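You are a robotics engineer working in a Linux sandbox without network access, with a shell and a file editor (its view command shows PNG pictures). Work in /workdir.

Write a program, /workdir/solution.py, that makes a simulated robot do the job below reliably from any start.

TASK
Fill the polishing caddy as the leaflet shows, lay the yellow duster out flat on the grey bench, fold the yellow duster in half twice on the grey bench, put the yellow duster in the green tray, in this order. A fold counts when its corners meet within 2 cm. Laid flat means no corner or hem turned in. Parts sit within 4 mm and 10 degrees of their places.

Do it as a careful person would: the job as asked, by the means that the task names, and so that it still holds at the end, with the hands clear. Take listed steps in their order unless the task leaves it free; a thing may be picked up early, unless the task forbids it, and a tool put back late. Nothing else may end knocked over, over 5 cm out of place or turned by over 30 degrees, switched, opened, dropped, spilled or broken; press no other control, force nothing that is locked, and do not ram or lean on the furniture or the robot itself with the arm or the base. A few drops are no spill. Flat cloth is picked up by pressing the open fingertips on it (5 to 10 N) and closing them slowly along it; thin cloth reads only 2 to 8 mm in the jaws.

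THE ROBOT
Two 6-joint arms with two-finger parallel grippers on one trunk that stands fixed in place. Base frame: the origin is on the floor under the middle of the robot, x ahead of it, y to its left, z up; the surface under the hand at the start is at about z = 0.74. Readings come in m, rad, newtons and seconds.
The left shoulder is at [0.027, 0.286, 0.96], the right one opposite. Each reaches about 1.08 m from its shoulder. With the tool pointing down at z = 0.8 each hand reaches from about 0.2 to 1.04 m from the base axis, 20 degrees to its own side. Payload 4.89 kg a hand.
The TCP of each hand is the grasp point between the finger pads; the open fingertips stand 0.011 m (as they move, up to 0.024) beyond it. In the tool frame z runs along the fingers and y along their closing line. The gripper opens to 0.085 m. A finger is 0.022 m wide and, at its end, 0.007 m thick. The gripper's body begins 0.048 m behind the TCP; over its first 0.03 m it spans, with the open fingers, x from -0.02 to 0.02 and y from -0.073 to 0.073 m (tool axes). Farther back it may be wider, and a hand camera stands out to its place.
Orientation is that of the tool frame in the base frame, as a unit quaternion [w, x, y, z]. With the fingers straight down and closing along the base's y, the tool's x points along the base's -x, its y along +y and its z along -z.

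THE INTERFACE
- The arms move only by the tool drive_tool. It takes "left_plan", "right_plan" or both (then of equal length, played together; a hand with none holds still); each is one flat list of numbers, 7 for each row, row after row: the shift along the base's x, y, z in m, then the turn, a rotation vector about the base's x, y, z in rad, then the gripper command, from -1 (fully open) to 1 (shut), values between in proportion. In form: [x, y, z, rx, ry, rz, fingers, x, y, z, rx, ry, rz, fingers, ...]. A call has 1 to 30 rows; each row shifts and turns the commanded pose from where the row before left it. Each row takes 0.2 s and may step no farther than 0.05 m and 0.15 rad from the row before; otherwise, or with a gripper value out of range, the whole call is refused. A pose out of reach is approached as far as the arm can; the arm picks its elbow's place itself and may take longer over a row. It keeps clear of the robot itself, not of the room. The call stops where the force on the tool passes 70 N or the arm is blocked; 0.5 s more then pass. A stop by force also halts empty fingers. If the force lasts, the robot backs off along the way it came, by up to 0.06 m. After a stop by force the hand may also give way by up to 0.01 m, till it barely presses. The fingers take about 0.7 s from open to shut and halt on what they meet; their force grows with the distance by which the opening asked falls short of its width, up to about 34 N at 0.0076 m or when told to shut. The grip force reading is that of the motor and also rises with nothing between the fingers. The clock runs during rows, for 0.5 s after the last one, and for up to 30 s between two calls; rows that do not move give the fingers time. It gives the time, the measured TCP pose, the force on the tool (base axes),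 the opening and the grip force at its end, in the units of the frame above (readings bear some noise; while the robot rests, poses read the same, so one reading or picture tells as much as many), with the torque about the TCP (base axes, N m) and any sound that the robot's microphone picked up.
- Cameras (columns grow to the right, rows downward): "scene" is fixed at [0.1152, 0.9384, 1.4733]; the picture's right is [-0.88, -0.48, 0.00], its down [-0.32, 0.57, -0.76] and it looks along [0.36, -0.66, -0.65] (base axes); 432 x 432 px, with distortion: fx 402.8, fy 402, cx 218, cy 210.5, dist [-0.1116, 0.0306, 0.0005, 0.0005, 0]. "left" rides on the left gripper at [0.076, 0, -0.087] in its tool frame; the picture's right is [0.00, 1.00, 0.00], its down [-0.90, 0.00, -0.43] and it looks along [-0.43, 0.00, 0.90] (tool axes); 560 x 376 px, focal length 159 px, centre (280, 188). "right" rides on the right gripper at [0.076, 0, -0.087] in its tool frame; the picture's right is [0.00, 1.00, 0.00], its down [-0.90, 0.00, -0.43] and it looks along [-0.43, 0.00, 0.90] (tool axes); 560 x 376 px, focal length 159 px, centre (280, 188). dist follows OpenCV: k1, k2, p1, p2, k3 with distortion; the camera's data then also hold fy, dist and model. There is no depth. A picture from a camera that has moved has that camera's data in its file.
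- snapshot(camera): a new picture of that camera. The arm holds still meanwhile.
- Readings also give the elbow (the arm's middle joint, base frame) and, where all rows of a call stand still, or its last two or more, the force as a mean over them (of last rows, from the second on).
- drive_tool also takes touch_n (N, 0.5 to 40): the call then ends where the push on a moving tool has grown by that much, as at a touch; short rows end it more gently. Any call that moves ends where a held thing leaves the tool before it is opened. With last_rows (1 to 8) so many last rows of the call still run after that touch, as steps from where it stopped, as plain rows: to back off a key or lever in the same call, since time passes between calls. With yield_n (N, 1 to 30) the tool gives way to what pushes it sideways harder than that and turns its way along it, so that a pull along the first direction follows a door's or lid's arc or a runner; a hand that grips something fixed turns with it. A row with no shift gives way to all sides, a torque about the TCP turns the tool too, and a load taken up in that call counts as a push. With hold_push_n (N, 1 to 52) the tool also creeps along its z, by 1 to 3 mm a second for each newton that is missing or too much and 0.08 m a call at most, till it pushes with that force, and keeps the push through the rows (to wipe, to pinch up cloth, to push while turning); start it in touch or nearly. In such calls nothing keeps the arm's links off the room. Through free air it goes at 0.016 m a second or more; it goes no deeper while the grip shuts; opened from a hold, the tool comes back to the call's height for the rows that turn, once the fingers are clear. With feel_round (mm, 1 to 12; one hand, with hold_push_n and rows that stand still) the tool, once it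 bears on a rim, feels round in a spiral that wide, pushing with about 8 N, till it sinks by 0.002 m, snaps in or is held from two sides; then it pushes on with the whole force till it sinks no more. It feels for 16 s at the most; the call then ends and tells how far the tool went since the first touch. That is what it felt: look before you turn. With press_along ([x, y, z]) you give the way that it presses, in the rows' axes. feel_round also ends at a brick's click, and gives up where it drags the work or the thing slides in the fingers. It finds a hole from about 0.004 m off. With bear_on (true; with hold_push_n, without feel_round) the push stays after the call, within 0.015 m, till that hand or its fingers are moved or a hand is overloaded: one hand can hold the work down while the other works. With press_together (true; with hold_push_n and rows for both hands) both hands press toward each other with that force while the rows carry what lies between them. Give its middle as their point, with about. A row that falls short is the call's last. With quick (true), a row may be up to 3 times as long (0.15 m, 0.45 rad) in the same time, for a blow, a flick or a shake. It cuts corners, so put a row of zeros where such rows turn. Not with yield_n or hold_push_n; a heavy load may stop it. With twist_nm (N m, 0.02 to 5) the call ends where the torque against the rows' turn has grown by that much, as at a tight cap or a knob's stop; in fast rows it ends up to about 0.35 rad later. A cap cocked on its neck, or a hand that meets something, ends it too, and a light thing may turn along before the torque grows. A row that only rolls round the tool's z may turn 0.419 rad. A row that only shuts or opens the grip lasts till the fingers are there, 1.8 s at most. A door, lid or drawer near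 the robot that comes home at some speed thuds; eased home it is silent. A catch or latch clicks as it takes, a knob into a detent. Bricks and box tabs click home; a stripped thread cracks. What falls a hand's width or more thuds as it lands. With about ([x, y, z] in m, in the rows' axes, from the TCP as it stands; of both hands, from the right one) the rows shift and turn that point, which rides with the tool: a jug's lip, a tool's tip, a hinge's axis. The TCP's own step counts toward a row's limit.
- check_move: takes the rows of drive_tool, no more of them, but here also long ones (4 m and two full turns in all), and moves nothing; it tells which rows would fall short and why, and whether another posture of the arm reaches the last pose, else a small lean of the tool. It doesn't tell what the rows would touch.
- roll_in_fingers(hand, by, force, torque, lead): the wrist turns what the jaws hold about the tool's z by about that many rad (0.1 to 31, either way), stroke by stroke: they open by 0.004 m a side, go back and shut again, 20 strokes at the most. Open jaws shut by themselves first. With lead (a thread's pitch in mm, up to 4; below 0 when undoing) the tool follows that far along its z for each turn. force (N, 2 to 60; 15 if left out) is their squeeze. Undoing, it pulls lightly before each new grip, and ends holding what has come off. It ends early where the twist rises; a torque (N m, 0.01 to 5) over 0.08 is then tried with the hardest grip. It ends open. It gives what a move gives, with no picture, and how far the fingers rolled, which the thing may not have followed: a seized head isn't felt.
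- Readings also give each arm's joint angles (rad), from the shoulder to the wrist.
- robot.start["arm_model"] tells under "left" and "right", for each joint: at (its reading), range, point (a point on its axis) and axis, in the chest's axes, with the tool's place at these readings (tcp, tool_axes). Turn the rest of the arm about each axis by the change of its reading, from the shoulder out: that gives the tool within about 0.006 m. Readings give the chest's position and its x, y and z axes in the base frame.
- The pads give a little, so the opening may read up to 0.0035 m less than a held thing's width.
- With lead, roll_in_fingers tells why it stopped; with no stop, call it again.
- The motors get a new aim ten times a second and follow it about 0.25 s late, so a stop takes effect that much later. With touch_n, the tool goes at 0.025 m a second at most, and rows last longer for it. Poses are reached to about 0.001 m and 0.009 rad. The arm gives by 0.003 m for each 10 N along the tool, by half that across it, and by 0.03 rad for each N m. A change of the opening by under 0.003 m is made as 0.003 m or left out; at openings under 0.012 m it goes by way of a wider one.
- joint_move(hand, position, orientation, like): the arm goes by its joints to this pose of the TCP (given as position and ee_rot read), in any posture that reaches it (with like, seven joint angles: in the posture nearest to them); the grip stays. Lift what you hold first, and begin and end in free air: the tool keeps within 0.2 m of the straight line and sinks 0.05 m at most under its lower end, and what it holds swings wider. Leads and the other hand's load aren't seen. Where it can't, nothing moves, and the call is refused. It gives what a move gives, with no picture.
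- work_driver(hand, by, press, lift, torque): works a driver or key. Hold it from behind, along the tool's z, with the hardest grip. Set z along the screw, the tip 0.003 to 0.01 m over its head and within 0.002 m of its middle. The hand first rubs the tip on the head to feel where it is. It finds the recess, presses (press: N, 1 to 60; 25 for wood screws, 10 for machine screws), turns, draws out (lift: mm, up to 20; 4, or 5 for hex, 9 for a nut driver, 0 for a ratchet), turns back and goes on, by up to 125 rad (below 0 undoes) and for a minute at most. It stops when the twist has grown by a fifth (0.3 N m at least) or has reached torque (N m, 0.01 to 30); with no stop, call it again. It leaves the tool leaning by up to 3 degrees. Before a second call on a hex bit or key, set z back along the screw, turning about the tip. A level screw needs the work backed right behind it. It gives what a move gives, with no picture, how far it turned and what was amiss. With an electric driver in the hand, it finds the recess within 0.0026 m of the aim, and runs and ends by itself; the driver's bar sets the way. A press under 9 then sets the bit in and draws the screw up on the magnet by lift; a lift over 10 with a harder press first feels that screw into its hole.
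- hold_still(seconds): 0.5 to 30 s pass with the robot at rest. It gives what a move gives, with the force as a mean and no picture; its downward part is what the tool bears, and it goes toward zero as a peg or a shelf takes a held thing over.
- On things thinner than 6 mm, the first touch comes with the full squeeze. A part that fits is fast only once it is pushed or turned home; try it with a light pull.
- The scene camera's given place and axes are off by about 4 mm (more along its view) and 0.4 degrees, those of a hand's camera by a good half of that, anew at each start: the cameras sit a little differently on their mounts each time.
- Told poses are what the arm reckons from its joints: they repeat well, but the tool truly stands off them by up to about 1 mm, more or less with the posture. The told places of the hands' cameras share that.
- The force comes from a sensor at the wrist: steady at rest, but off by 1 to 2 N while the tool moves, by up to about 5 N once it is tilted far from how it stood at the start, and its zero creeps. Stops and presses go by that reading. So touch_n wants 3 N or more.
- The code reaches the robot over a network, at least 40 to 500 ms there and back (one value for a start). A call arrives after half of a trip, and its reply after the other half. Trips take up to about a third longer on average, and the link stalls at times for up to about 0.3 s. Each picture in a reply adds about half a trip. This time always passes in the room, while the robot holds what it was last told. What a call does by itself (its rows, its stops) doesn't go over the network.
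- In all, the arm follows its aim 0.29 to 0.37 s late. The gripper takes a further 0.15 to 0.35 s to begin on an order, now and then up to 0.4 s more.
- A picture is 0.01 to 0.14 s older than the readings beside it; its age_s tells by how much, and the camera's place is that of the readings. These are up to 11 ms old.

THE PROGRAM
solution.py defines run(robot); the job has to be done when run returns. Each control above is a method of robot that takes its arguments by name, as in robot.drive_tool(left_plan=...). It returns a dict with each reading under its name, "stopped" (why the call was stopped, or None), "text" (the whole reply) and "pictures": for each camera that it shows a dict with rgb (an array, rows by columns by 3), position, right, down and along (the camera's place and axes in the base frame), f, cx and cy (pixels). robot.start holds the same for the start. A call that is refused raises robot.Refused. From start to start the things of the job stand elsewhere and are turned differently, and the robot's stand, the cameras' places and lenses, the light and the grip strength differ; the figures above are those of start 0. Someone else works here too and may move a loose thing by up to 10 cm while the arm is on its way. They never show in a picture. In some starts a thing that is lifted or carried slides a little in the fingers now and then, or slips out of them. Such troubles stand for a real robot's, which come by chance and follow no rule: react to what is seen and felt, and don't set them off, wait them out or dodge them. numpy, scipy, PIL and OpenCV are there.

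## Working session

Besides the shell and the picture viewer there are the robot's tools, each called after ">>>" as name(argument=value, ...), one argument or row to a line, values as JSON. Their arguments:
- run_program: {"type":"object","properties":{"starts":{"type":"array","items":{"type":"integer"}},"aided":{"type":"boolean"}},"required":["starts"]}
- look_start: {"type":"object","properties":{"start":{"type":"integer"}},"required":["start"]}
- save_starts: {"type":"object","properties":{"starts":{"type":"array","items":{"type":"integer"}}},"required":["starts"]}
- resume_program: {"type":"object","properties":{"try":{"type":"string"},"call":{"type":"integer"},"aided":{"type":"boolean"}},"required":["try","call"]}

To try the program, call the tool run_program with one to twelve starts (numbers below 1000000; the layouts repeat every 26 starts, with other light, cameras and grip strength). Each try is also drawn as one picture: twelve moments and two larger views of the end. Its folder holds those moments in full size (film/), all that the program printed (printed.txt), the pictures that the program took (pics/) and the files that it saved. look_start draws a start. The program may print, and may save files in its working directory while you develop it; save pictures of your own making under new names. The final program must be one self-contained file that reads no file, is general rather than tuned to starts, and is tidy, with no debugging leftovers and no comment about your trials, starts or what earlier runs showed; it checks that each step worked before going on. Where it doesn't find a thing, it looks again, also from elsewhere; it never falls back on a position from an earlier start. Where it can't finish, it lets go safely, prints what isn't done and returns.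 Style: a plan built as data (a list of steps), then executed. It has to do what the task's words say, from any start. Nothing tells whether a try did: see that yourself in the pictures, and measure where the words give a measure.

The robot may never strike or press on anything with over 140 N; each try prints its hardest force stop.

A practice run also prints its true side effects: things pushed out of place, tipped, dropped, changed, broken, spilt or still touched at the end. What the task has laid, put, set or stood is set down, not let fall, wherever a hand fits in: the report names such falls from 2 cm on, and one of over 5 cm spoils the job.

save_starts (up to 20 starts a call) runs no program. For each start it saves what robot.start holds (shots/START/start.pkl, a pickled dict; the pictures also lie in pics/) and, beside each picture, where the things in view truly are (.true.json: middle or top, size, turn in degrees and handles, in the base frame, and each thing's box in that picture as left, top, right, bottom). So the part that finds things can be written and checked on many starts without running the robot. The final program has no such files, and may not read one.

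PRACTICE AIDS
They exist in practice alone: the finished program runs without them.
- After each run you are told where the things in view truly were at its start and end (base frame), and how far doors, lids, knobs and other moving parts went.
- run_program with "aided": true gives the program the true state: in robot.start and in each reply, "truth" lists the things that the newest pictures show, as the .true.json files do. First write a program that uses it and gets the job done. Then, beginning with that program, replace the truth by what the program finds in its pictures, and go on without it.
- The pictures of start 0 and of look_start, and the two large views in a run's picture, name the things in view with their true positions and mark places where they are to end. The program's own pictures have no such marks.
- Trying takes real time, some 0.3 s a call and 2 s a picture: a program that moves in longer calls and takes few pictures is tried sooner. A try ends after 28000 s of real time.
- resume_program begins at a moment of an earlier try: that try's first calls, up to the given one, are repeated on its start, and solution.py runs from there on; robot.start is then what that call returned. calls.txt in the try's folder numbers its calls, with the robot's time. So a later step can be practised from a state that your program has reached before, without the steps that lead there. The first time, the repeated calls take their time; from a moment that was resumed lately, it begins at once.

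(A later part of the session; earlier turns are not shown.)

```bash
cd /workdir; cat src/p2_caddy.py; cat dev/mk.sh dev/devlog.py dev/cl2.py dev/run_cloth.py
```

```text
HOVER_Z = 0.9
PARKED = {"left": (0.5, 0.5, 1.05), "right": (0.45, -0.42, 1.05)}


class CaddyWork:
    """Finds the parts, stands up those that have toppled, and puts each into its pocket."""

    def __init__(self, arms):
        self.arms, self.layout = arms, Layout()
        self.seated, self.doubted = set(), set()
        self.overview = None

    def find_caddy(self):
        """Finds the board and the caddy, and learns from the empty pockets how the hands' cameras sit."""
        arms, layout = self.arms, self.layout
        for spot in ((0.58, -0.13), (0.58, 0.1), (0.58, -0.35), (0.68, -0.13)):
            arms.move("left", (PARKED["left"], DOWN, FULL_GAP))
            view = arms.look_down_on("right", np.array(spot), 1.1, gap=FULL_GAP)
            if layout.find_board(view) and layout.find_caddy(view) and self.calibrate("right") and self.calibrate("left"):
                return
        raise Trouble("the caddy was not found")

    def calibrate(self, hand):
        arms, layout = self.arms, self.layout
        reach = layout.caddy.centre - SHOULDERS[hand]
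        spot = SHOULDERS[hand] + unit(reach) * min(np.linalg.norm(reach), 0.81)
        arms.mount[hand] = np.zeros(6)
        views = [arms.look_down_on(hand, spot, z, yaw)
                 for yaw, z in ((-1.57, 0.98), (-1.57, HOVER_Z), (0, HOVER_Z), (1.57, HOVER_Z), (1.57, 0.98))]
        arms.move(hand, (PARKED[hand] if hand == "left" else at(spot - (0.2, 0.3), 1.05), DOWN))
        mount, caddy, sights = find_mount(views, layout.caddy)
        if sights >= 12:
            arms.mount[hand] = mount
            layout.caddy = caddy if hand == "right" else layout.caddy
        return sights >= 12

    def survey(self, wide=False):
        """Looks over the board from three sides and finds every part."""
        layout = self.layout
        self.arms.rise("right", HOVER_Z)
        side, back, far = (0.22, -0.06, 0.3) if wide else (0.13, -0.12, 0.2)
        views = [self.arms.look_down_on("right", layout.board.centre + offset, z, gap=FULL_GAP)
                 for offset, z in (((-0.04, 0), 1.07), ((back, side), 1.0), ((back, -side), 1.0))]
        self.overview = views[0]
        layout.find_board(views[0])
        layout.find_caddy(views[0])
        layout.poses = {part: self.home(part) for part in self.seated}
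        for part in PLAINEST_FIRST:
            if part not in self.seated:
                pose = layout.search(part, views, layout.board.centre + [(-0.23, -0.4), (far, 0.36)])
                if pose.fit > 0.1:
                    layout.poses[part] = pose

    def examine(self, pose):
        """The pose of a part from close by: from above, and from both ends if it lies."""
        way = 0.5 * math.pi if pose.standing() else bearing(pose.axis)
        spots = [pose.centre[:2] + heading(way) * step for step in (-0.14, 0, 0.14)]
        views = [self.arms.look_down_on("right", spot, HOVER_Z, wrap(way + math.pi / 2, math.pi), FULL_GAP)
                 for spot in spots if np.linalg.norm(spot - SHOULDERS["right"]) < 0.83]
        seen = self.layout.search(pose.part, views, pose.centre[:2] + [(-0.03,), (0.03,)], 1.0) if views else pose
        if seen.fit < 0.05:
            raise Trouble("it is no longer where it was seen")
        return seen

    def home(self, part):
        return Pose(part, at(self.layout.caddy.place(part.pocket), POCKET_Z + part.height / 2))

    def obstacles(self, part):
        caddy = self.layout.caddy
        top = caddy.place(Grid(-caddy.size / 2, caddy.size / 2, 0.008).xy.reshape(-1, 2))
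        others = [pose.points() for other, pose in self.layout.poses.items() if other is not part]
        return np.vstack([np.c_[top, np.full(len(top), CADDY_Z)], *others])

    def fill(self, part):
        """Works on a part until it is seen in its pocket."""
        wide = False
        for _ in range(12):
            self.survey(wide)
            wide = part not in self.layout.poses and not wide
            if part not in self.layout.poses:
                continue
            try:
                if self.advance(self.layout.poses[part]):
                    self.seated.add(part)
                    return
            except Trouble as trouble:
                print(f"{part.name}: {trouble}; trying again")
                self.doubted.add(part)
                self.let_go(part)
        raise Trouble(f"the {part.name} is not in its pocket")

    def advance(self, pose):
        """Takes the next step that a part needs; True once it is seated."""
        part, layout = pose.part, self.layout
        if np.linalg.norm(pose.centre[:2] - self.home(part).centre[:2]) < 0.012 and self.is_seated(part):
            return True
        if part in self.doubted or pose.axis[2] < 0.96:
            pose = self.examine(pose)
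        astride = 0.004 < layout.board.outside(pose.along(part.height)) < part.radius + 0.008
        if astride or pose.axis[2] < 0.96:
            self.shift(pose)
            return False
        gap = 2 * part.radius + 0.016
        yaw, room = self.roomiest_yaw(pose, gap)
        near = [p for other, p in layout.poses.items() if other not in (part, BRUSH, *self.seated)]
        if room < 0.002 and near:
            self.shift(min(near, key=lambda p: np.linalg.norm(p.along(p.part.height) - pose.centre - 0.06 * UP)))
            return False
        pocket = self.sight_pocket(part, HOVER_Z)
        self.insert(self.take(pose, yaw, gap), pocket)
        return self.is_seated(part)

    def roomiest_yaw(self, pose, gap):
        """The turn of the hand that leaves most room round a standing part, and that room."""
        place = pose.centre + UP * (pose.part.grip - pose.part.height / 2 + tip_reach(2 * pose.part.radius))
        points = self.obstacles(pose.part)
        points = np.vstack([points[points[:, 2] > place[2] - 0.02], UP * 9])
        yaws = np.arange(-1.8, 2.4, 0.13)
        room = np.array([clearance(place, tool(yaw), hand_boxes(gap), points) for yaw in yaws])
        best = np.argmax(room.clip(None, 0.016) - 0.001 * np.abs(yaws - 1.57))
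        return yaws[best], room[best]

    def carrying_height(self, pose, place, axes, goal, turned):
        """The lowest height of the TCP at which the hand can carry a part straight across."""
        load = (pose.points() - place) @ axes
        boxes = np.concatenate([hand_boxes(2 * pose.part.radius), [[load.min(0), load.max(0)]]])
        points = self.obstacles(pose.part)
        shares = np.linspace(0, 1, 25)
        steps = list(zip(place + np.outer(shares, goal - place), between(axes, turned, shares).as_matrix() @ axes))
        for z in np.arange(max(place[2], goal[2]) + 0.025, 0.96, 0.012):
            if all(clearance(at(p, z), a, boxes, points) > 0.012 and lowest(at(p, z), a, boxes) > BOARD_Z + 0.018
                   for p, a in steps):
                return z
        return 0.96

    def grip(self, hand, part, place, gap):
        """Lowers the open hand round a part and shuts it."""
        arms = self.arms
        arms.move(hand, (at(place, arms.place(hand)[2]), None, gap), (place + 0.035 * UP,))
        if not arms.go(hand, (place,), touch_n=5):
            raise Trouble("the fingers met something")
        arms.go(hand, (None, None, 0.0), (None,))
        if abs(arms.gap(hand) - 2 * part.radius) > 0.005:
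            arms.go(hand, (None, None, gap), (None,))
            raise Trouble("the fingers did not close on it")

    def take(self, pose, yaw, gap):
        """Grips a standing part by its top; gives its exact pose."""
        part = pose.part
        view = self.arms.look_down_on("right", pose.centre, HOVER_Z, yaw, gap)
        ground = float(self.layout.ground(pose.centre))
        if ground == CADDY_Z and pose.along(0)[2] < (CADDY_Z + POCKET_Z) / 2:
            ground = POCKET_Z
        centre, share = find_circle(view, pose.centre, part.rims + (0, ground), 0.007)
        if share < 0.45:
            raise Trouble("its outline is not clear")
        self.grip("right", part, at(centre, ground + part.grip + tip_reach(2 * part.radius)), gap)
        return Pose(part, at(centre, ground + part.height / 2))

    def sight_pocket(self, part, z):
        for reach in (0.006, 0.012, 0.012):
            view = self.arms.look_down_on("right", self.layout.caddy.place(part.pocket), z, math.pi / 2)
            centre, share = find_pocket(view, self.layout.caddy, part, reach)
            if share > 0.7:
                return centre
            self.layout.find_caddy(self.arms.look_down_on("right", self.layout.board.centre, 1.07))
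        raise Trouble("its pocket is not to be seen")

    def insert(self, pose, pocket):
        """Carries the part just gripped to its pocket, and lets go only when it has sunk in."""
        arms, part = self.arms, pose.part
        place, axes = arms.place("right"), arms.axes("right")
        foot = (pose.along(0) - place) @ axes * (1, 0, 1)
        gap = 2 * part.radius + 0.01
        turned = tool(self.roomiest_yaw(self.home(part), gap)[0])
        z = self.carrying_height(pose, place, axes, at(pocket, POCKET_Z + foot[2]), turned)

        def over(height):
            return (at(pocket, height) - arms.axes("right") @ foot,)

        def sunk():
            return CADDY_Z - (arms.place("right") + arms.axes("right") @ foot)[2] > 0.01

        arms.move("right", (at(place, z),))
        for _ in range(2):
            arms.move("right", (at(pocket, z), turned), (at(pocket, min(z, CADDY_Z + 0.018 + foot[2])),))
            for height in (CADDY_Z + 0.005, POCKET_Z - 0.006):
                arms.go("right", over(height), touch_n=4)
            if not sunk() and arms.gap("right") > 0.01:
                arms.go("right", (None,), (None,), (None,), hold_push_n=8, feel_round=4)
            if sunk() or arms.gap("right") < 0.01:
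                arms.go("right", (None, None, gap), (None,))
                arms.rise("right", HOVER_Z)
                return
            z = 0.875 + foot[2]
            arms.rise("right", z)
            pocket = self.sight_pocket(part, z)
        raise Trouble("it did not sink into its pocket")

    def is_seated(self, part):
        home = self.home(part)
        view = self.arms.look_down_on("right", home.centre, HOVER_Z, yaw_of(self.arms.axes("right")))
        centre, share = find_circle(view, home.centre, part.rims + (0, POCKET_Z), 0.008)
        signs = np.vstack([view.match(paint) for paint in part.paints])
        shown, area = part.support(view, signs, at(centre, home.centre[2])[None], UP, part.fine)
        return share > 0.45 and shown[0] > 0.4 * area[0] and np.linalg.norm(centre - home.centre[:2]) < 0.006

    def free_spots(self, part, near, radius):
        """Level, empty spots on the board and beside it, the nearest first."""
        layout, view = self.layout, self.overview
        grid = Grid(layout.board.centre - (0.2, 0.36), layout.board.centre + (0.14, 0.28), 0.005)
        plain = view.sample(np.maximum(view.match("bench"), view.match("board")), grid.points(BOARD_Z))
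        room = ndimage.distance_transform_edt(np.pad(cv2.blur(plain, (3, 3)) > 0.3, 1))[1:-1, 1:-1] * grid.cell
        spots = grid.xy[::4, ::4][room[::4, ::4] > radius + 0.018]
        apart = np.linalg.norm(spots[:, None] - self.obstacles(part)[::3, :2], axis=-1).min(1) > radius + 0.035
        edge = layout.board.outside(spots)
        spots = spots[apart & ((edge < -radius - 0.005) | (edge > radius + 0.025))]
        cost = (np.linalg.norm(spots - near[:2], axis=1) + 0.1 * (layout.board.outside(spots) > 0)
                + 2 * (layout.board.centre[0] - 0.1 - spots[:, 0]).clip(0))
        return spots[np.argsort(cost)]

    def holds(self, pose):
        """Ways to hold a part for moving it: (hand, its axes, the turns it may then make), the best first."""
        if pose.standing():
            yield "right", tool(self.roomiest_yaw(pose, 2 * pose.part.radius + 0.026)[0]), [np.eye(3)]
            return
        way = bearing(pose.axis)
        hands = HANDS if pose.axis[1] > 0.3 and pose.centre[1] > -0.05 else ("right",)
        for hand, (yaw, pitch) in itertools.product(hands, ((way, -0.85), (way, -0.65), (wrap(way + math.pi), 0.65))):
            if abs(yaw) < 2.6:
                aims = sorted((0, 0.8, -0.8, 1.57, -1.57, 2.4, -2.4), key=lambda aim: abs(aim - yaw))
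                yield hand, tool(yaw, pitch), [turn(UP, aim - yaw) @ upright_to(pose.axis).T for aim in aims]
        yield "right", tool(wrap(way, math.pi)), [turn(UP, wrap(-math.pi / 2 - way))]

    def shift(self, pose):
        """Sets a part down on a free spot: upright if the hand has room for that, else better placed for it."""
        part, arms, ground = pose.part, self.arms, self.layout.ground
        gap = min(2 * part.radius + 0.026, FULL_GAP)
        shut, opened = hand_boxes(2 * part.radius), hand_boxes(gap)
        points = self.obstacles(part)
        held = pose.along(part.height * 0.55)
        for hand, axes, turns in self.holds(pose):
            place = held - axes[:, 2] * (tip_reach(2 * part.radius) - 0.008)
            raised = max(0, ground(held) + 0.002 - lowest(place, axes, shut))
            place = place + raised * UP
            approach = [(at(place, 0.95), axes), (place,)]
            if raised > 0.008 or clearance(place, axes, opened, points) < 0.002 or not arms.reaches({hand: approach}):
                continue
            radius = part.radius if (turns[0] @ pose.axis)[2] > 0.8 else max(part.radius, part.height / 2)
            for spot, spin in itertools.product(self.free_spots(part, held, radius)[:30], turns):
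                turned, below = spin @ axes, ((pose.points() - pose.centre) @ spin[2]).min()
                goal = at(spot, ground(spot) - below) + spin @ (place - pose.centre)
                if (abs(yaw_of(turned)) < 2.6 and clearance(goal, turned, opened, points) > 0.012
                        and lowest(goal, turned, opened) > ground(spot) + 0.002):
                    z = self.carrying_height(pose, place, axes, goal, turned)
                    across = [(at(place, z),), (at(goal, z), turned), (goal + 0.02 * UP,)]
                    if arms.reaches({hand: approach + across + [(goal,)]}):
                        if hand == "left":
                            arms.move("right", (PARKED["right"], DOWN))
                        arms.move(hand, (*approach[0], gap))
                        self.grip(hand, part, place, gap)
                        arms.move(hand, *across)
                        self.set_down(hand, goal[2], gap)
                        return
        raise Trouble("there is no room to move it")

    def set_down(self, hand, z, gap):
        arms = self.arms
        arms.go(hand, (at(arms.place(hand), z - 0.015),), touch_n=3)
        arms.go(hand, (None, None, gap), (None,))
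        self.withdraw(hand)

    def withdraw(self, hand):
        self.arms.rise(hand, 0.95)
        self.arms.go(hand, (PARKED[hand] if hand == "left" else None, tool(yaw_of(self.arms.axes(hand))), FULL_GAP))

    def let_go(self, part):
        """Puts down whatever a hand still holds, and raises both hands."""
        arms = self.arms
        for hand in HANDS:
            if arms.asked[hand] == 0 and arms.gap(hand) > 0.01:
                arms.rise(hand, 0.95)
                spots = self.free_spots(part, arms.place(hand), 0.03)
                spot = spots[0] if len(spots) else self.layout.board.centre - (0, 0.22)
                arms.go(hand, (at(spot, 0.95),), (at(spot, 0.86),))
                self.set_down(hand, 0.77, min(2 * part.radius + 0.02, FULL_GAP))
            self.withdraw(hand)
#!/bin/bash
cd /workdir; cat src/p0_core.py src/p1_sight.py src/p2_caddy.py $(ls src/p3_*.py 2>/dev/null) dev/devlog.py dev/cl2.py dev/$1.py > solution.py && python -c "import solution"

# ---------------------------------------------------------------- dev only
import json as _json, time as _time, pickle as _pickle
class Spy:
    """Logs calls, and keeps pictures with their truth."""
    def __init__(s, robot):
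        s.r = robot; s.start = robot.start; s.Refused = robot.Refused; s.n = 0; s.t0 = _time.time(); s.last = s.rd = robot.start; s.k = 0
        s.log = open('log.txt', 'w')
    def __getattr__(s, name):
        f = getattr(s.r, name)
        def call(**kw):
            r = f(**kw); s.n += 1
            if name == 'check_move': return r
            s.last = r
            if 'time' in r: s.rd = r
            o = {k: (len(v) // 7 if k.endswith('_plan') else v) for k, v in kw.items()}
            hs = [h for h in ('left', 'right') if h + '_plan' in kw or kw.get('hand') == h]
            line = f"#{s.n} t={r.get('time','')} real={_time.time()-s.t0:.0f} {name} {o} " + ' '.join(f"{h}:p={r[h+'_position']} F={r[h+'_wrist_force']} gap={r[h+'_finger_gap']} gf={r[h+'_grasp_force']}" for h in hs)
            if r.get('stopped'): line += ' STOP ' + r['stopped'][:110]
            extra = [l for l in r['text'].split('\n') if not l.startswith(('left', 'right', 'chest', 'time', 'taken', 'stopped in'))]
            if extra: line += ' TEXT ' + ' | '.join(extra)[:300]
            if name == 'snapshot':
                s.k += 1
                _pickle.dump({**s.rd, **r}, open(f'snap{s.k:03d}_{kw["camera"]}.pkl', 'wb'))
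                line += f' snap{s.k:03d}'
                d = s.thing('yellow duster')
                if d and s.cloth: line += f" open={d['lies_open']} top={d['top_z']} own={d['own_corners']}"
            s.log.write(line + '\n'); s.log.flush()
            return r
        return call
    cloth = True
    def thing(s, name):
        for t in s.last.get('truth') or []:
            if t['name'] == name: return t
    def note(s, *a):
        s.log.write('   ' + ' '.join(str(np.round(x, 4).tolist()) if isinstance(x, (np.ndarray, float)) else str(x) for x in a) + '\n'); s.log.flush()
import os
RUN=int(os.path.basename(os.getcwd())[:3]) if os.path.basename(os.getcwd())[:3].isdigit() else 0
def own(robot): return np.array(robot.thing('yellow duster')['own_corners'])
def resumed(robot):
    a=Arms.__new__(Arms); a.robot=robot; a.state=robot.hold_still(seconds=0.5); a.asked={h:(0.0 if a.gap(h)<0.012 else a.gap(h)) for h in HANDS}; a.mount={h:np.zeros(6) for h in HANDS}; return a
def must(ok):
    if not ok: raise RuntimeError('stopped')
def spread_of(o): return round(1000*max(np.linalg.norm(p-q) for p in o for q in o))
def mm(x): return (np.array(x)*1000).round().astype(int).tolist()
def pinchV(a,spots,gap,push,rows=2):
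    must(a.follow({h:[(at(q,0.82),R,gap),(at(q,0.754+tip_reach(gap)),)] for h,(q,R) in spots.items()}))
    a.follow({h:[(at(q,0.745),)] for h,(q,R) in spots.items()},touch_n=4)
    a.follow({h:[(None,),(None,),(None,)] for h in spots},hold_push_n=push)
    tq=[a.state[h+'_torque'] for h in spots]
    a.follow({h:[(None,)]+[(None,None,gap*(1-(k+1)/rows)) for k in range(rows)]+[(None,)] for h in spots},hold_push_n=push)
    return tq
def traced(robot,obj,names):
    for n in names:
        def w(f,n=n):
            def g(*a,**k):
                robot.note('>',n)
                try: r=f(*a,**k)
                except Trouble as t: robot.note('!!',n,t); raise
                if isinstance(r,Outline):
                    robot.note('<',n,'box',r.box.centre,round(r.box.yaw,3),r.box.size,'share',round(r.share,3),'gaps',mm(r.gaps()),'hem',bool(r.far_hem()))
                elif n=='find_tray':
                    t=robot.thing('green tray'); robot.note('<',n,r.centre,round(math.degrees(r.yaw),1),'true',t and (t['centre'],(t['yaw']+45)%90-45))
                elif r is not None: robot.note('<',n,r,*([robot.rd[h+'_finger_gap'] for h in HANDS] if n=='pinch' else []))
                return r
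            g.__name__=n; return g
        setattr(obj,n,w(getattr(obj,n)))
def brief(robot,tag):
    d=robot.thing('yellow duster')
    if d:
        o=np.array(d['own_corners']); D=sorted(round(1000*np.linalg.norm(o[i]-o[j])) for i in range(4) for j in range(i))
        print(tag,'t',robot.rd['time'],'open',d['lies_open'],'top',d['top_z'],D)
def run(robot):
    robot=Spy(robot); a=Arms(robot); c=CaddyWork(a); d=DusterWork(a,c.layout)
    traced(robot,d,['find_tray','slide_tray','outline','pinch','let_go','hanging_length','trail','take_tip','spread','uncover_hem','shake_out','fold_once','fold_again','put_in_tray'])
    fm=find_mount
    def fm2(*x):
        r=fm(*x); robot.note('mount',r[0],r[1].centre,r[2]); return r
    globals()['find_mount']=fm2
    robot.cloth=False; c.find_caddy(); robot.cloth=True
    try:
        for f in (d.make_room,d.lay_flat,d.fold_once,d.fold_again,d.return_tray,d.put_in_tray):
            f(); brief(robot,getattr(f,'__name__',''))
    except Trouble as t: print('TROUBLE',t)
    robot.note('origin',d.origin)
```

```bash
cd /workdir; cat src/p1_sight.py; cat dev/story.py dev/t3.py dev/exp14.py dev/exp15.py; nproc; ls runs | tail -30
```

```text
def find_box(grid, weight, size, yaws):
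    """The rectangle of this size that covers most weight, and the mean weight under it."""
    best = None
    span = np.array(size) / grid.cell
    middle = (np.array(grid.shape[::-1]) - 1) / 2
    for yaw in yaws:
        spin = cv2.getRotationMatrix2D(tuple(middle), -math.degrees(yaw), 1.0)
        turned = cv2.warpAffine(weight.astype(np.float32), spin, grid.shape[::-1])
        mean = cv2.blur(turned, tuple(int(n) | 1 for n in span[::-1]), borderType=cv2.BORDER_CONSTANT)
        _, most, _, spot = cv2.minMaxLoc(cv2.GaussianBlur(mean, (0, 0), 1.0))
        if best is None or most > best[1]:
            best = Box(grid.place((cv2.invertAffineTransform(spin) @ [*spot, 1])[::-1]), yaw, size), most
    return best


def find_circle(view, guess, rims, reach, hollow=False):
    """The centre of level circles (radius, z) on one axis near a guess, and the share of their edge that was seen."""
    ring = heading(np.arange(48) * math.pi / 24)
    shade = np.sqrt(view.colour)

    def slopes(centres, radii, z):
        xy = centres[:, None, None] + ring[:, None] * radii[:, None]
        points = np.concatenate([xy, np.full_like(xy[..., :1], z)], -1).reshape(len(centres), -1, 3)
        seen = view.sample(shade, points).reshape(len(centres), len(ring), len(radii), 3)
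        rise = seen[:, :, 4:] - seen[:, :, :-4]
        return rise.sum(-1).clip(0) if hollow else np.linalg.norm(rise, axis=-1)

    pixel = (view.place[2] - rims[0][1]) / view.focal
    centres = Grid(guess[:2] - reach, guess[:2] + reach, pixel / 2).xy.reshape(-1, 2)
    votes = sum(np.sqrt(slopes(centres, r + np.arange(-2, 3) * pixel / 2.5, z)).sum((1, 2)) for r, z in rims)
    centre = centres[np.argmax(votes)]
    steps = np.arange(-9, 10) * pixel / 3
    for _ in range(3):
        misses = []
        for r, z in rims:
            slope = slopes(centre[None], r + steps, z)[0]
            peak = np.maximum(slope - 0.7 * slope.max(1, keepdims=True), 1e-9)
            misses.append(peak @ steps[2:-2] / peak.sum(1))
        fit = optimize.least_squares(
            lambda p: (np.array(misses) - ring @ p[:2] - p[2:, None]).ravel() / pixel, np.zeros(2 + len(rims)),
            loss="cauchy", f_scale=0.25, x_scale=pixel)
        centre = centre + fit.x[:2]
    return centre, np.mean(np.abs(fit.fun) < 0.4)


class Part:
    """A round part: painted bands (top, radius, paint) from the foot up, in mm, and how it is gripped and seen."""

    def __init__(self, name, bands, foot, pocket, grip, rims):
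        self.name = name
        self.height = bands[-1][0] / 1000
        self.radius = max(r for _, r, _ in bands) / 1000
        self.pocket = np.array(pocket[:2]) / 1000
        self.bore = pocket[2] / 1000
        self.grip = grip / 1000
        self.rims = np.array(rims) / 1000
        self.paints = sorted({foot, *(paint for _, _, paint in bands)})
        self.marks = [k for k, paint in enumerate(self.paints) if paint not in ("metal", "white", "black")]
        self.coarse, self.fine = (self.surface(bands, foot, spacing) for spacing in (9, 3.5))

    def surface(self, bands, foot, spacing):
        """Patches of the surface about the part's middle: places, outward areas and paints."""
        strips = [((0, 0), (bands[0][1], 0), foot)]
        for (low, _, _), (high, r, paint), (_, above, _) in zip([(0, 0, "")] + bands, bands, bands[1:] + [(0, 0, "")]):
            strips.append(((r, low), (r, high), paint))
            if above < r:
                strips.append(((r, high), (above, high), paint))
        places, areas, paints = [], [], []
        for start, end, paint in strips:
            along = np.subtract(end, start)
            rings = math.ceil(np.linalg.norm(along) / spacing)
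            for r, z in start + np.outer((np.arange(rings) + 0.5) / rings, along):
                count = max(4, round(2 * math.pi * r / spacing))
                for out in heading((np.arange(count) + z) * 2 * math.pi / count):
                    places.append(at(out * r, z) / 1000 - UP * self.height / 2)
                    areas.append(at(out * along[1], -along[0]) * 2e-6 * math.pi * r / count / rings)
                    paints.append(self.paints.index(paint))
        return np.array(places), np.array(areas), np.array(paints)

    def support(self, view, signs, centres, axis, patches):
        """For each centre: the signs of the part's paints summed over its outline, and that outline's area in pixels."""
        places, areas, paints = patches
        spin = upright_to(axis)
        q = ((centres - view.place) @ view.axes.T)[:, None] + places @ spin.T @ view.axes.T
        depth = np.maximum(q[..., 2], 0.02)
        size = np.maximum(-(q * (areas @ spin.T @ view.axes.T)).sum(-1), 0) * view.focal ** 2 / depth ** 3
        px = (q[..., :2] / depth[..., None] * view.focal + view.centre).astype(np.float32)
        rows = view.rgb.shape[0]
        seen = cv2.remap(signs, px[..., 0], px[..., 1].clip(0, rows - 1) + np.float32(paints * rows), cv2.INTER_LINEAR)
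        return (seen * size).sum(1), size.sum(1)


class Pose:
    """Where a part is: its middle and the direction of its top."""

    def __init__(self, part, centre, axis=UP, fit=1.0):
        self.part, self.centre, self.axis, self.fit = part, np.array(centre, float), unit(axis), fit

    def standing(self):
        return self.axis[2] > 0.8

    def along(self, height):
        return self.centre + self.axis * (height - self.part.height / 2)

    def points(self):
        return self.centre + self.part.coarse[0] @ upright_to(self.axis).T


TIN = Part("wax tin", [(36, 26, "green")], "metal", (-25, 80, 26.9), 21, [(26, 35)])
WOOL = Part("steel wool", [(15, 21, "steel"), (36.5, 21, "paper"), (48, 21, "steel")], "steel",
            (-25, 13, 21.9), 25, [(21, 47)])
CREAM = Part("cream pot", [(3, 16, "metal"), (30, 16, "cream"), (33.5, 16, "metal"), (41, 16, "cream")], "metal",
             (-25, -89, 16.8), 23, [(16, 40)])
RED = Part("red pot", [(3, 16, "metal"), (30, 16, "red"), (33.5, 16, "metal"), (41, 16, "red")], "metal",
           (-25, -42, 16.8), 23, [(16, 40)])
BRUSH = Part("brush", [(66, 9, "handle"), (84, 8.5, "brass"), (104, 9.5, "bristle")], "handle",
             (37, -68, 9.8), 45, [(9.5, 103)])
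OIL = Part("oil bottle", [(20, 14, "orange"), (51, 14, "white"), (62, 14, "orange"), (74, 7.5, "black"),
                          (92, 2.5, "black")], "orange", (37, -12, 14.8), 40, [(14, 60), (7.5, 72)])
POLISH = Part("polish bottle", [(19.5, 19, "blue"), (62.5, 19, "white"), (76, 19, "blue"), (82, 11, "blue"),
                                (97, 11, "white")], "blue", (37, 55, 19.8), 50, [(19, 71), (11, 96)])
PLAINEST_FIRST = (POLISH, OIL, TIN, RED, CREAM, WOOL, BRUSH)


def find_pocket(view, caddy, part, reach):
    return find_circle(view, caddy.place(part.pocket), [(part.bore, CADDY_Z)], reach, hollow=True)


def find_mount(views, caddy):
    """How a camera truly sits (shift and turn in its own axes), from views of the empty pockets; and the caddy's pose."""
    sights = []
    for view, part in itertools.product(views, PLAINEST_FIRST):
        column, row = view.project(at(caddy.place(part.pocket), CADDY_Z))
        if 30 < row < CLEAR_ROWS - 20 and 100 < column < 460:
            centre, share = find_pocket(view, caddy, part, 0.012)
            if share > 0.5:
                sights.append((view, view.project(at(centre, CADDY_Z)), part.pocket))

    def misses(p):
        box = Box(p[6:8], p[8], CADDY_SIZE)
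        gaps = [view.remounted(p[:6]).on_plane(pixel, CADDY_Z)[:2] - box.place(pocket) for view, pixel, pocket in sights]
        return np.r_[np.ravel(gaps) / 0.0003, p[:3] / 0.006, p[3:6] / 0.012]

    fit = optimize.least_squares(misses, np.r_[np.zeros(6), caddy.centre, caddy.yaw], loss="soft_l1", x_scale=0.003)
    return fit.x[:6], Box(fit.x[6:8], fit.x[8], CADDY_SIZE), np.sum(np.abs(fit.fun[:-6]) < 3) // 2


class Layout:
    """The board, the caddy and the parts, as last seen."""

    def __init__(self):
        self.board = self.caddy = None
        self.poses = {}

    def find_board(self, view):
        grid = Grid(view.place[:2] - 0.45, view.place[:2] + 0.45, 0.002)
        wood = np.maximum(view.match("board"), view.match("caddy")) - view.match("bench") - view.match("floor") / 2
        wood[CLEAR_ROWS + 20:] = 0
        box, fit = find_box(grid, view.sample(wood, grid.points(BOARD_Z)), BOARD_SIZE, np.radians(np.arange(-20, 21)))
        if fit > 0.5:
            self.board = box
        return fit > 0.5

    def find_caddy(self, view):
        grid = Grid(self.board.centre - 0.32, self.board.centre + 0.32, 0.0015)
        brown = view.sample(view.match("caddy") * 1.3 - 0.3 - view.match("board") / 2, grid.points(CADDY_Z))
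        last = self.caddy.yaw if self.caddy else self.board.yaw
        rough, _ = find_box(grid, brown, CADDY_SIZE, last + np.radians(np.arange(-60, 61, 6)))
        box, fit = find_box(grid, brown, CADDY_SIZE, rough.yaw + np.radians(np.arange(-4, 4.1, 0.5)))
        if fit > 0.2:
            self.caddy = box
        return fit > 0.2

    def ground(self, points):
        """The height of what a part would stand on."""
        return np.select([self.caddy.outside(points) < 0, self.board.outside(points) < 0.01], [CADDY_Z, BOARD_Z], BENCH_Z)

    def background(self, view):
        """How well each pixel fits what lies behind the parts there."""
        if view.behind is None:
            caddy = np.minimum(*(self.caddy.outside(view.on_plane(view.pixels, z)) for z in (CADDY_Z, BOARD_Z)))
            board = self.board.outside(view.on_plane(view.pixels, BOARD_Z))
            fits = [np.maximum(view.match("duster"), 0.25), view.match("floor") * (board > 0.025),
                    np.maximum(view.match("caddy"), view.match("bristle")) * (caddy < 0.004)]
            for paint, where, spread in (("board", board < 0.004, (0.05, 0.07, 0.2)),
                                         ("bench", board > -0.004, (0.035, 0.03, 0.17))):
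                share = ((view.match(paint) > 0.6) & where).astype(np.float32)[..., None]
                sums = cv2.blur(np.dstack([view.tone * share, share]), (41, 41))
                miss = (cv2.blur(view.tone, (2, 2)) - sums[..., :3] / (sums[..., 3:] + 1e-4)) / spread
                fits.append(where * (sums[..., 3] > 0.02) / (1 + 0.3 * (miss ** 2).sum(-1) ** 2))
            view.behind = np.max(fits, axis=0)
        return view.behind

    def signs(self, view, part, others):
        """For each paint of the part, stacked: up to 1 where a pixel shows it, down to -1 where it shows background."""
        clear = np.zeros(view.rgb.shape[:2], np.uint8)
        clear[1:CLEAR_ROWS] = 1
        for pose in others:
            cv2.fillConvexPoly(clear, cv2.convexHull(view.project(pose.points()).clip(-999, 999).astype(np.int32)), 0)
        behind = self.background(view)
        return np.vstack([(view.match(p) * (1 - 0.15 * behind) - behind) * clear for p in part.paints]).astype(np.float32)

    def search(self, part, views, region, standing=1.1):
        """The pose of a part that best fits the views, standing or lying, within a region of the bench."""
        others = [pose for other, pose in self.poses.items() if other is not part]
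        signs = [self.signs(view, part, others) for view in views]
        xy = Grid(*region, 0.005).xy.reshape(-1, 2)
        lying = np.c_[heading(np.arange(12) * math.pi / 6), np.zeros(12)]
        starts = []
        for axes, height, count in (([UP], part.height / 2, 3000), (lying, part.radius, 700)):
            centres = np.c_[xy, self.ground(xy) + height]
            hints = []
            for view, sign in zip(views, signs):
                shown = sign.reshape(-1, *view.rgb.shape[:2]).clip(0)[part.marks].max(0)
                blur = 0.6 * max(part.radius, part.height / 3) * view.focal / (view.place[2] - BENCH_Z)
                hints.append(view.sample(cv2.GaussianBlur(shown, (0, 0), blur), centres[None])[0])
            centres = centres[np.argsort(-np.sqrt(hints).sum(0))[:count]]
            sums = np.array([sum(part.support(v, s, centres, axis, part.coarse)[0] for v, s in zip(views, signs))
                             for axis in axes])
            way, spot = np.unravel_index(np.argmax(sums), sums.shape)
            starts.append(Pose(part, centres[spot], axes[way]))
        starts.append(Pose(part, starts[1].centre, -starts[1].axis))

        def merit(entry):
            """A part that has toppled off the board mostly points away from it."""
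            score, pose = entry
            away = unit(pose.centre[:2] - self.board.centre) @ pose.axis[:2]
            return score * (standing if pose.standing() else 1 + 0.04 * away * (self.board.outside(pose.centre) > 0))

        return max((self.settle(pose, views, signs) for pose in starts), key=merit)[1]

    @staticmethod
    def settle(pose, views, signs, slack=(0.02, 0.02, 0.008, 0.4, 0.4)):
        """Shifts and tilts a pose until it fits best; gives its score and the new pose."""
        part, spin = pose.part, upright_to(pose.axis)

        def moved(p):
            p = p * (0.004, 0.004, 0.004, 0.1, 0.1)
            return pose.centre + p[:3], unit(spin @ [p[3], p[4], 1]), (p ** 2 / np.square(slack)).sum()

        def tally(p):
            centre, axis, _ = moved(p)
            return np.sum([part.support(v, s, centre[None], axis, part.fine) for v, s in zip(views, signs)], axis=0)[:, 0]

        area = tally(np.zeros(5))[1]
        best = optimize.minimize(lambda p: 0.05 * moved(p)[2] - tally(p)[0] / area, np.zeros(5), method="Nelder-Mead",
                                 options=dict(initial_simplex=np.vstack([np.zeros(5), np.eye(5)]), xatol=0.03, fatol=1e-3))
        score, seen = tally(best.x)
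        return -best.fun * area, Pose(part, *moved(best.x)[:2], score / seen)
import sys,re
exec(open('/workdir/dev/t3.py').read())
def story(run):
    out=[];ims=[];last=None;names=[]
    for l in open(run+'/log.txt'):
        l=l.strip()
        m=re.search(r'snap(\d+) ?(open=\S+)?',l)
        if l.startswith('#') and 'snapshot' in l: last=re.search(r' snap(\d+)',l).group(1); op=re.search(r'open=(\S+)',l); op=op and op.group(1)
        if l.startswith('#') and 'STOP' in l and 'as much as was asked' not in l: out.append('[STOP '+l.split('STOP')[1][14:70]+']')
        if l.startswith('< outline'): out.append(f'({last}:{op})'); ims.append(last)
        elif l.startswith(('< hanging','< spread')): out.append(l[2:3].upper()+'='+l.split()[-1][:5])
        elif l.startswith('< pinch'): out.append('pinch '+' '.join(x for x in l.split()[2:] if x!='True' and (x=='False' or float(x)<0.02)))
        elif l.startswith('!!') and not l.startswith(('!! uncover',)): out.append(l)
        elif l.startswith(('> uncover','> shake','> fold','> put','> slide','> let_go')): out.append('|'+l[2:].upper())
    return ' '.join(out),ims
def top(run,k,size=0.56,px=200,origin=None):
    d,v=load(f'{run}/snap{int(k):03d}*'); t=T(d).get('yellow duster')
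    c=np.array(t['centre'][:2]) if origin is None else origin
    g=Grid(c-size/2,c+size/2,size/px); im=v.sample(bgr(v),g.points(0.742))
    if t:
        for i,o in enumerate(t['own_corners']):
            p=g.index(o)[::-1].round().astype(int); cv2.circle(im,tuple(p.tolist()),3,[(0,0,255),(255,0,0),(255,0,255),(0,160,0)][i],-1 if o[2]<0.75 else 1)
    return im[::-1,::-1].copy()
if __name__=='__main__':
    ims=[];lab=[]
    for r in sys.argv[2:]:
        for run in sorted(glob.glob('runs/'+r)):
            s,ks=story(run); print(run[5:],s,'\n')
            n=int(sys.argv[1])
            if n:
                ks=ks[:n]; ims+=[top(run,k,0.5,170) for k in ks]+[np.zeros((171,171,3),np.uint8)]*(-len(ks)%9); lab+=[run.split('start')[1]+':'+k.lstrip('0') for k in ks]+['']*(-len(ks)%9)
    if ims: mont(ims,'view/a.png',9,1,lab)
import sys,time,pickle,glob; sys.path.insert(0,'/workdir/dev')
exec(''.join(open('/workdir/src/'+f).read() for f in ('p0_core.py','p1_sight.py','p2_caddy.py','p3_duster.py')))
from mont import mont
def load(f):
    if '*' in f: f=glob.glob(f)[0]
    d=pickle.load(open(f,'rb')); cam=f.split('_')[-1][:-4]; return d,View(d['pictures'][cam])
def T(d): return {t['name']:t for t in d['truth']}
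def bgr(v): return v.rgb[...,::-1].copy()
def run(robot):
    robot=Spy(robot); a=resumed(robot); a.look('left'); o0=own(robot)
    gap,push,rows=[(0.075,7,2),(0.085,7,6),(0.065,10,4),(0.075,12,2)][RUN%4]
    far=o0.mean(0)[:2]; L=o0[o0[:,1]>far[1]].mean(0)[:2]; Rr=o0[o0[:,1]<far[1]].mean(0)[:2]; d=unit(L-Rr); n=np.array([d[1],-d[0]])
    c=far-n*0.08; R=tool(bearing(n)); h='left'
    print(gap,push,rows,'torque',pinchV(a,{h:(c,R)},gap,push,rows))
    a.look('left'); e=own(robot)-o0; print('pinched dy',mm(e[:,1]),'dx',mm(e[:,0]),a.gap(h))
    must(a.go(h,(at(c,0.84),),(at(c-d*0.03,0.90),),(at(c-d*0.10,0.915),),(None,),(None,),step=0.03)); robot.snapshot(camera='scene'); o=own(robot)
    print('hang',mm(a.place(h)-o),a.gap(h))
    must(a.go(h,(at(c-d*0.09,0.89),),(at(c+d*0.0,0.81),),(at(c+d*0.06,0.785),),(at(c+d*0.09,0.778),),step=0.03)); robot.snapshot(camera='scene')
    print('laid',spread_of(own(robot)))
    a.go(h,(None,None,0.03),(None,),(a.place(h)+at(d*0.0,0.06),))
    a.go(h,(at(c-[0.076,0]*np.array(-1),0.98),DOWN,0.085)); a.look(h); o=own(robot); print('end',spread_of(o),mm(o-o.mean(0)))
def run(robot):
    robot=Spy(robot); a=resumed(robot); gap=0.04
    for k in range(9):
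        mode='BCD'[k%3]
        x=0.5+0.025*k
        sp={'left':((x,0.31),tool(-math.pi/2)),'right':((x,0.10),tool(math.pi/2))}
        a.follow({h:[(at(q,0.82),R,gap),(at(q,0.75+tip_reach(gap)),)] for h,(q,R) in sp.items()})
        a.follow({h:[(at(q,0.745),)] for h,(q,R) in sp.items()},touch_n=4); t0=a.state['time']
        if mode=='B':
            a.follow({h:[(None,),(None,),(None,None,0.026),(None,None,0.013)] for h in sp},hold_push_n=7); t1=a.state['time']
            a.follow({h:[(None,None,0.0),(None,)] for h in sp})
        elif mode=='C':
            a.follow({h:[(None,),(None,),(None,None,0.0),(None,)] for h in sp},hold_push_n=7); t1=a.state['time']
        else:
            a.follow({h:[(None,),(None,),(None,None,0.026),(None,None,0.013)] for h in sp},hold_push_n=7); t1=a.state['time']
            a.follow({h:[(a.place(h)+0.004*UP,),(None,None,0.0),(None,)] for h in sp})
        t2=a.state['time']; g=[(a.gap(h),a.state[h+'_grasp_force']) for h in sp]
        a.follow({h:[(a.place(h)+0.02*UP,),(None,)] for h in sp})
        print(mode,round(t1-t0,1),round(t2-t1,1),g,[(a.gap(h),a.state[h+'_grasp_force']) for h in sp])
        a.follow({h:[(a.place(h)-0.02*UP,)] for h in sp})
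        a.follow({h:[(None,),(None,None,gap),(None,)] for h in sp},hold_push_n=5)
        a.follow({h:[(a.place(h)+0.04*UP,)] for h in sp})
2
024_start3
024_start5
024_start6
025_start0
025_start7
026_start17
026_start22
026_start5
026_start6
027_start12
027_start2
027_start3
027_start4
027_start5
027_start8
028_start1
029_start1
030_start0
030_start10
030_start11
030_start17
030_start18
030_start25
031_start0
031_start10
031_start11
031_start17
031_start18
031_start24
032_start1
```

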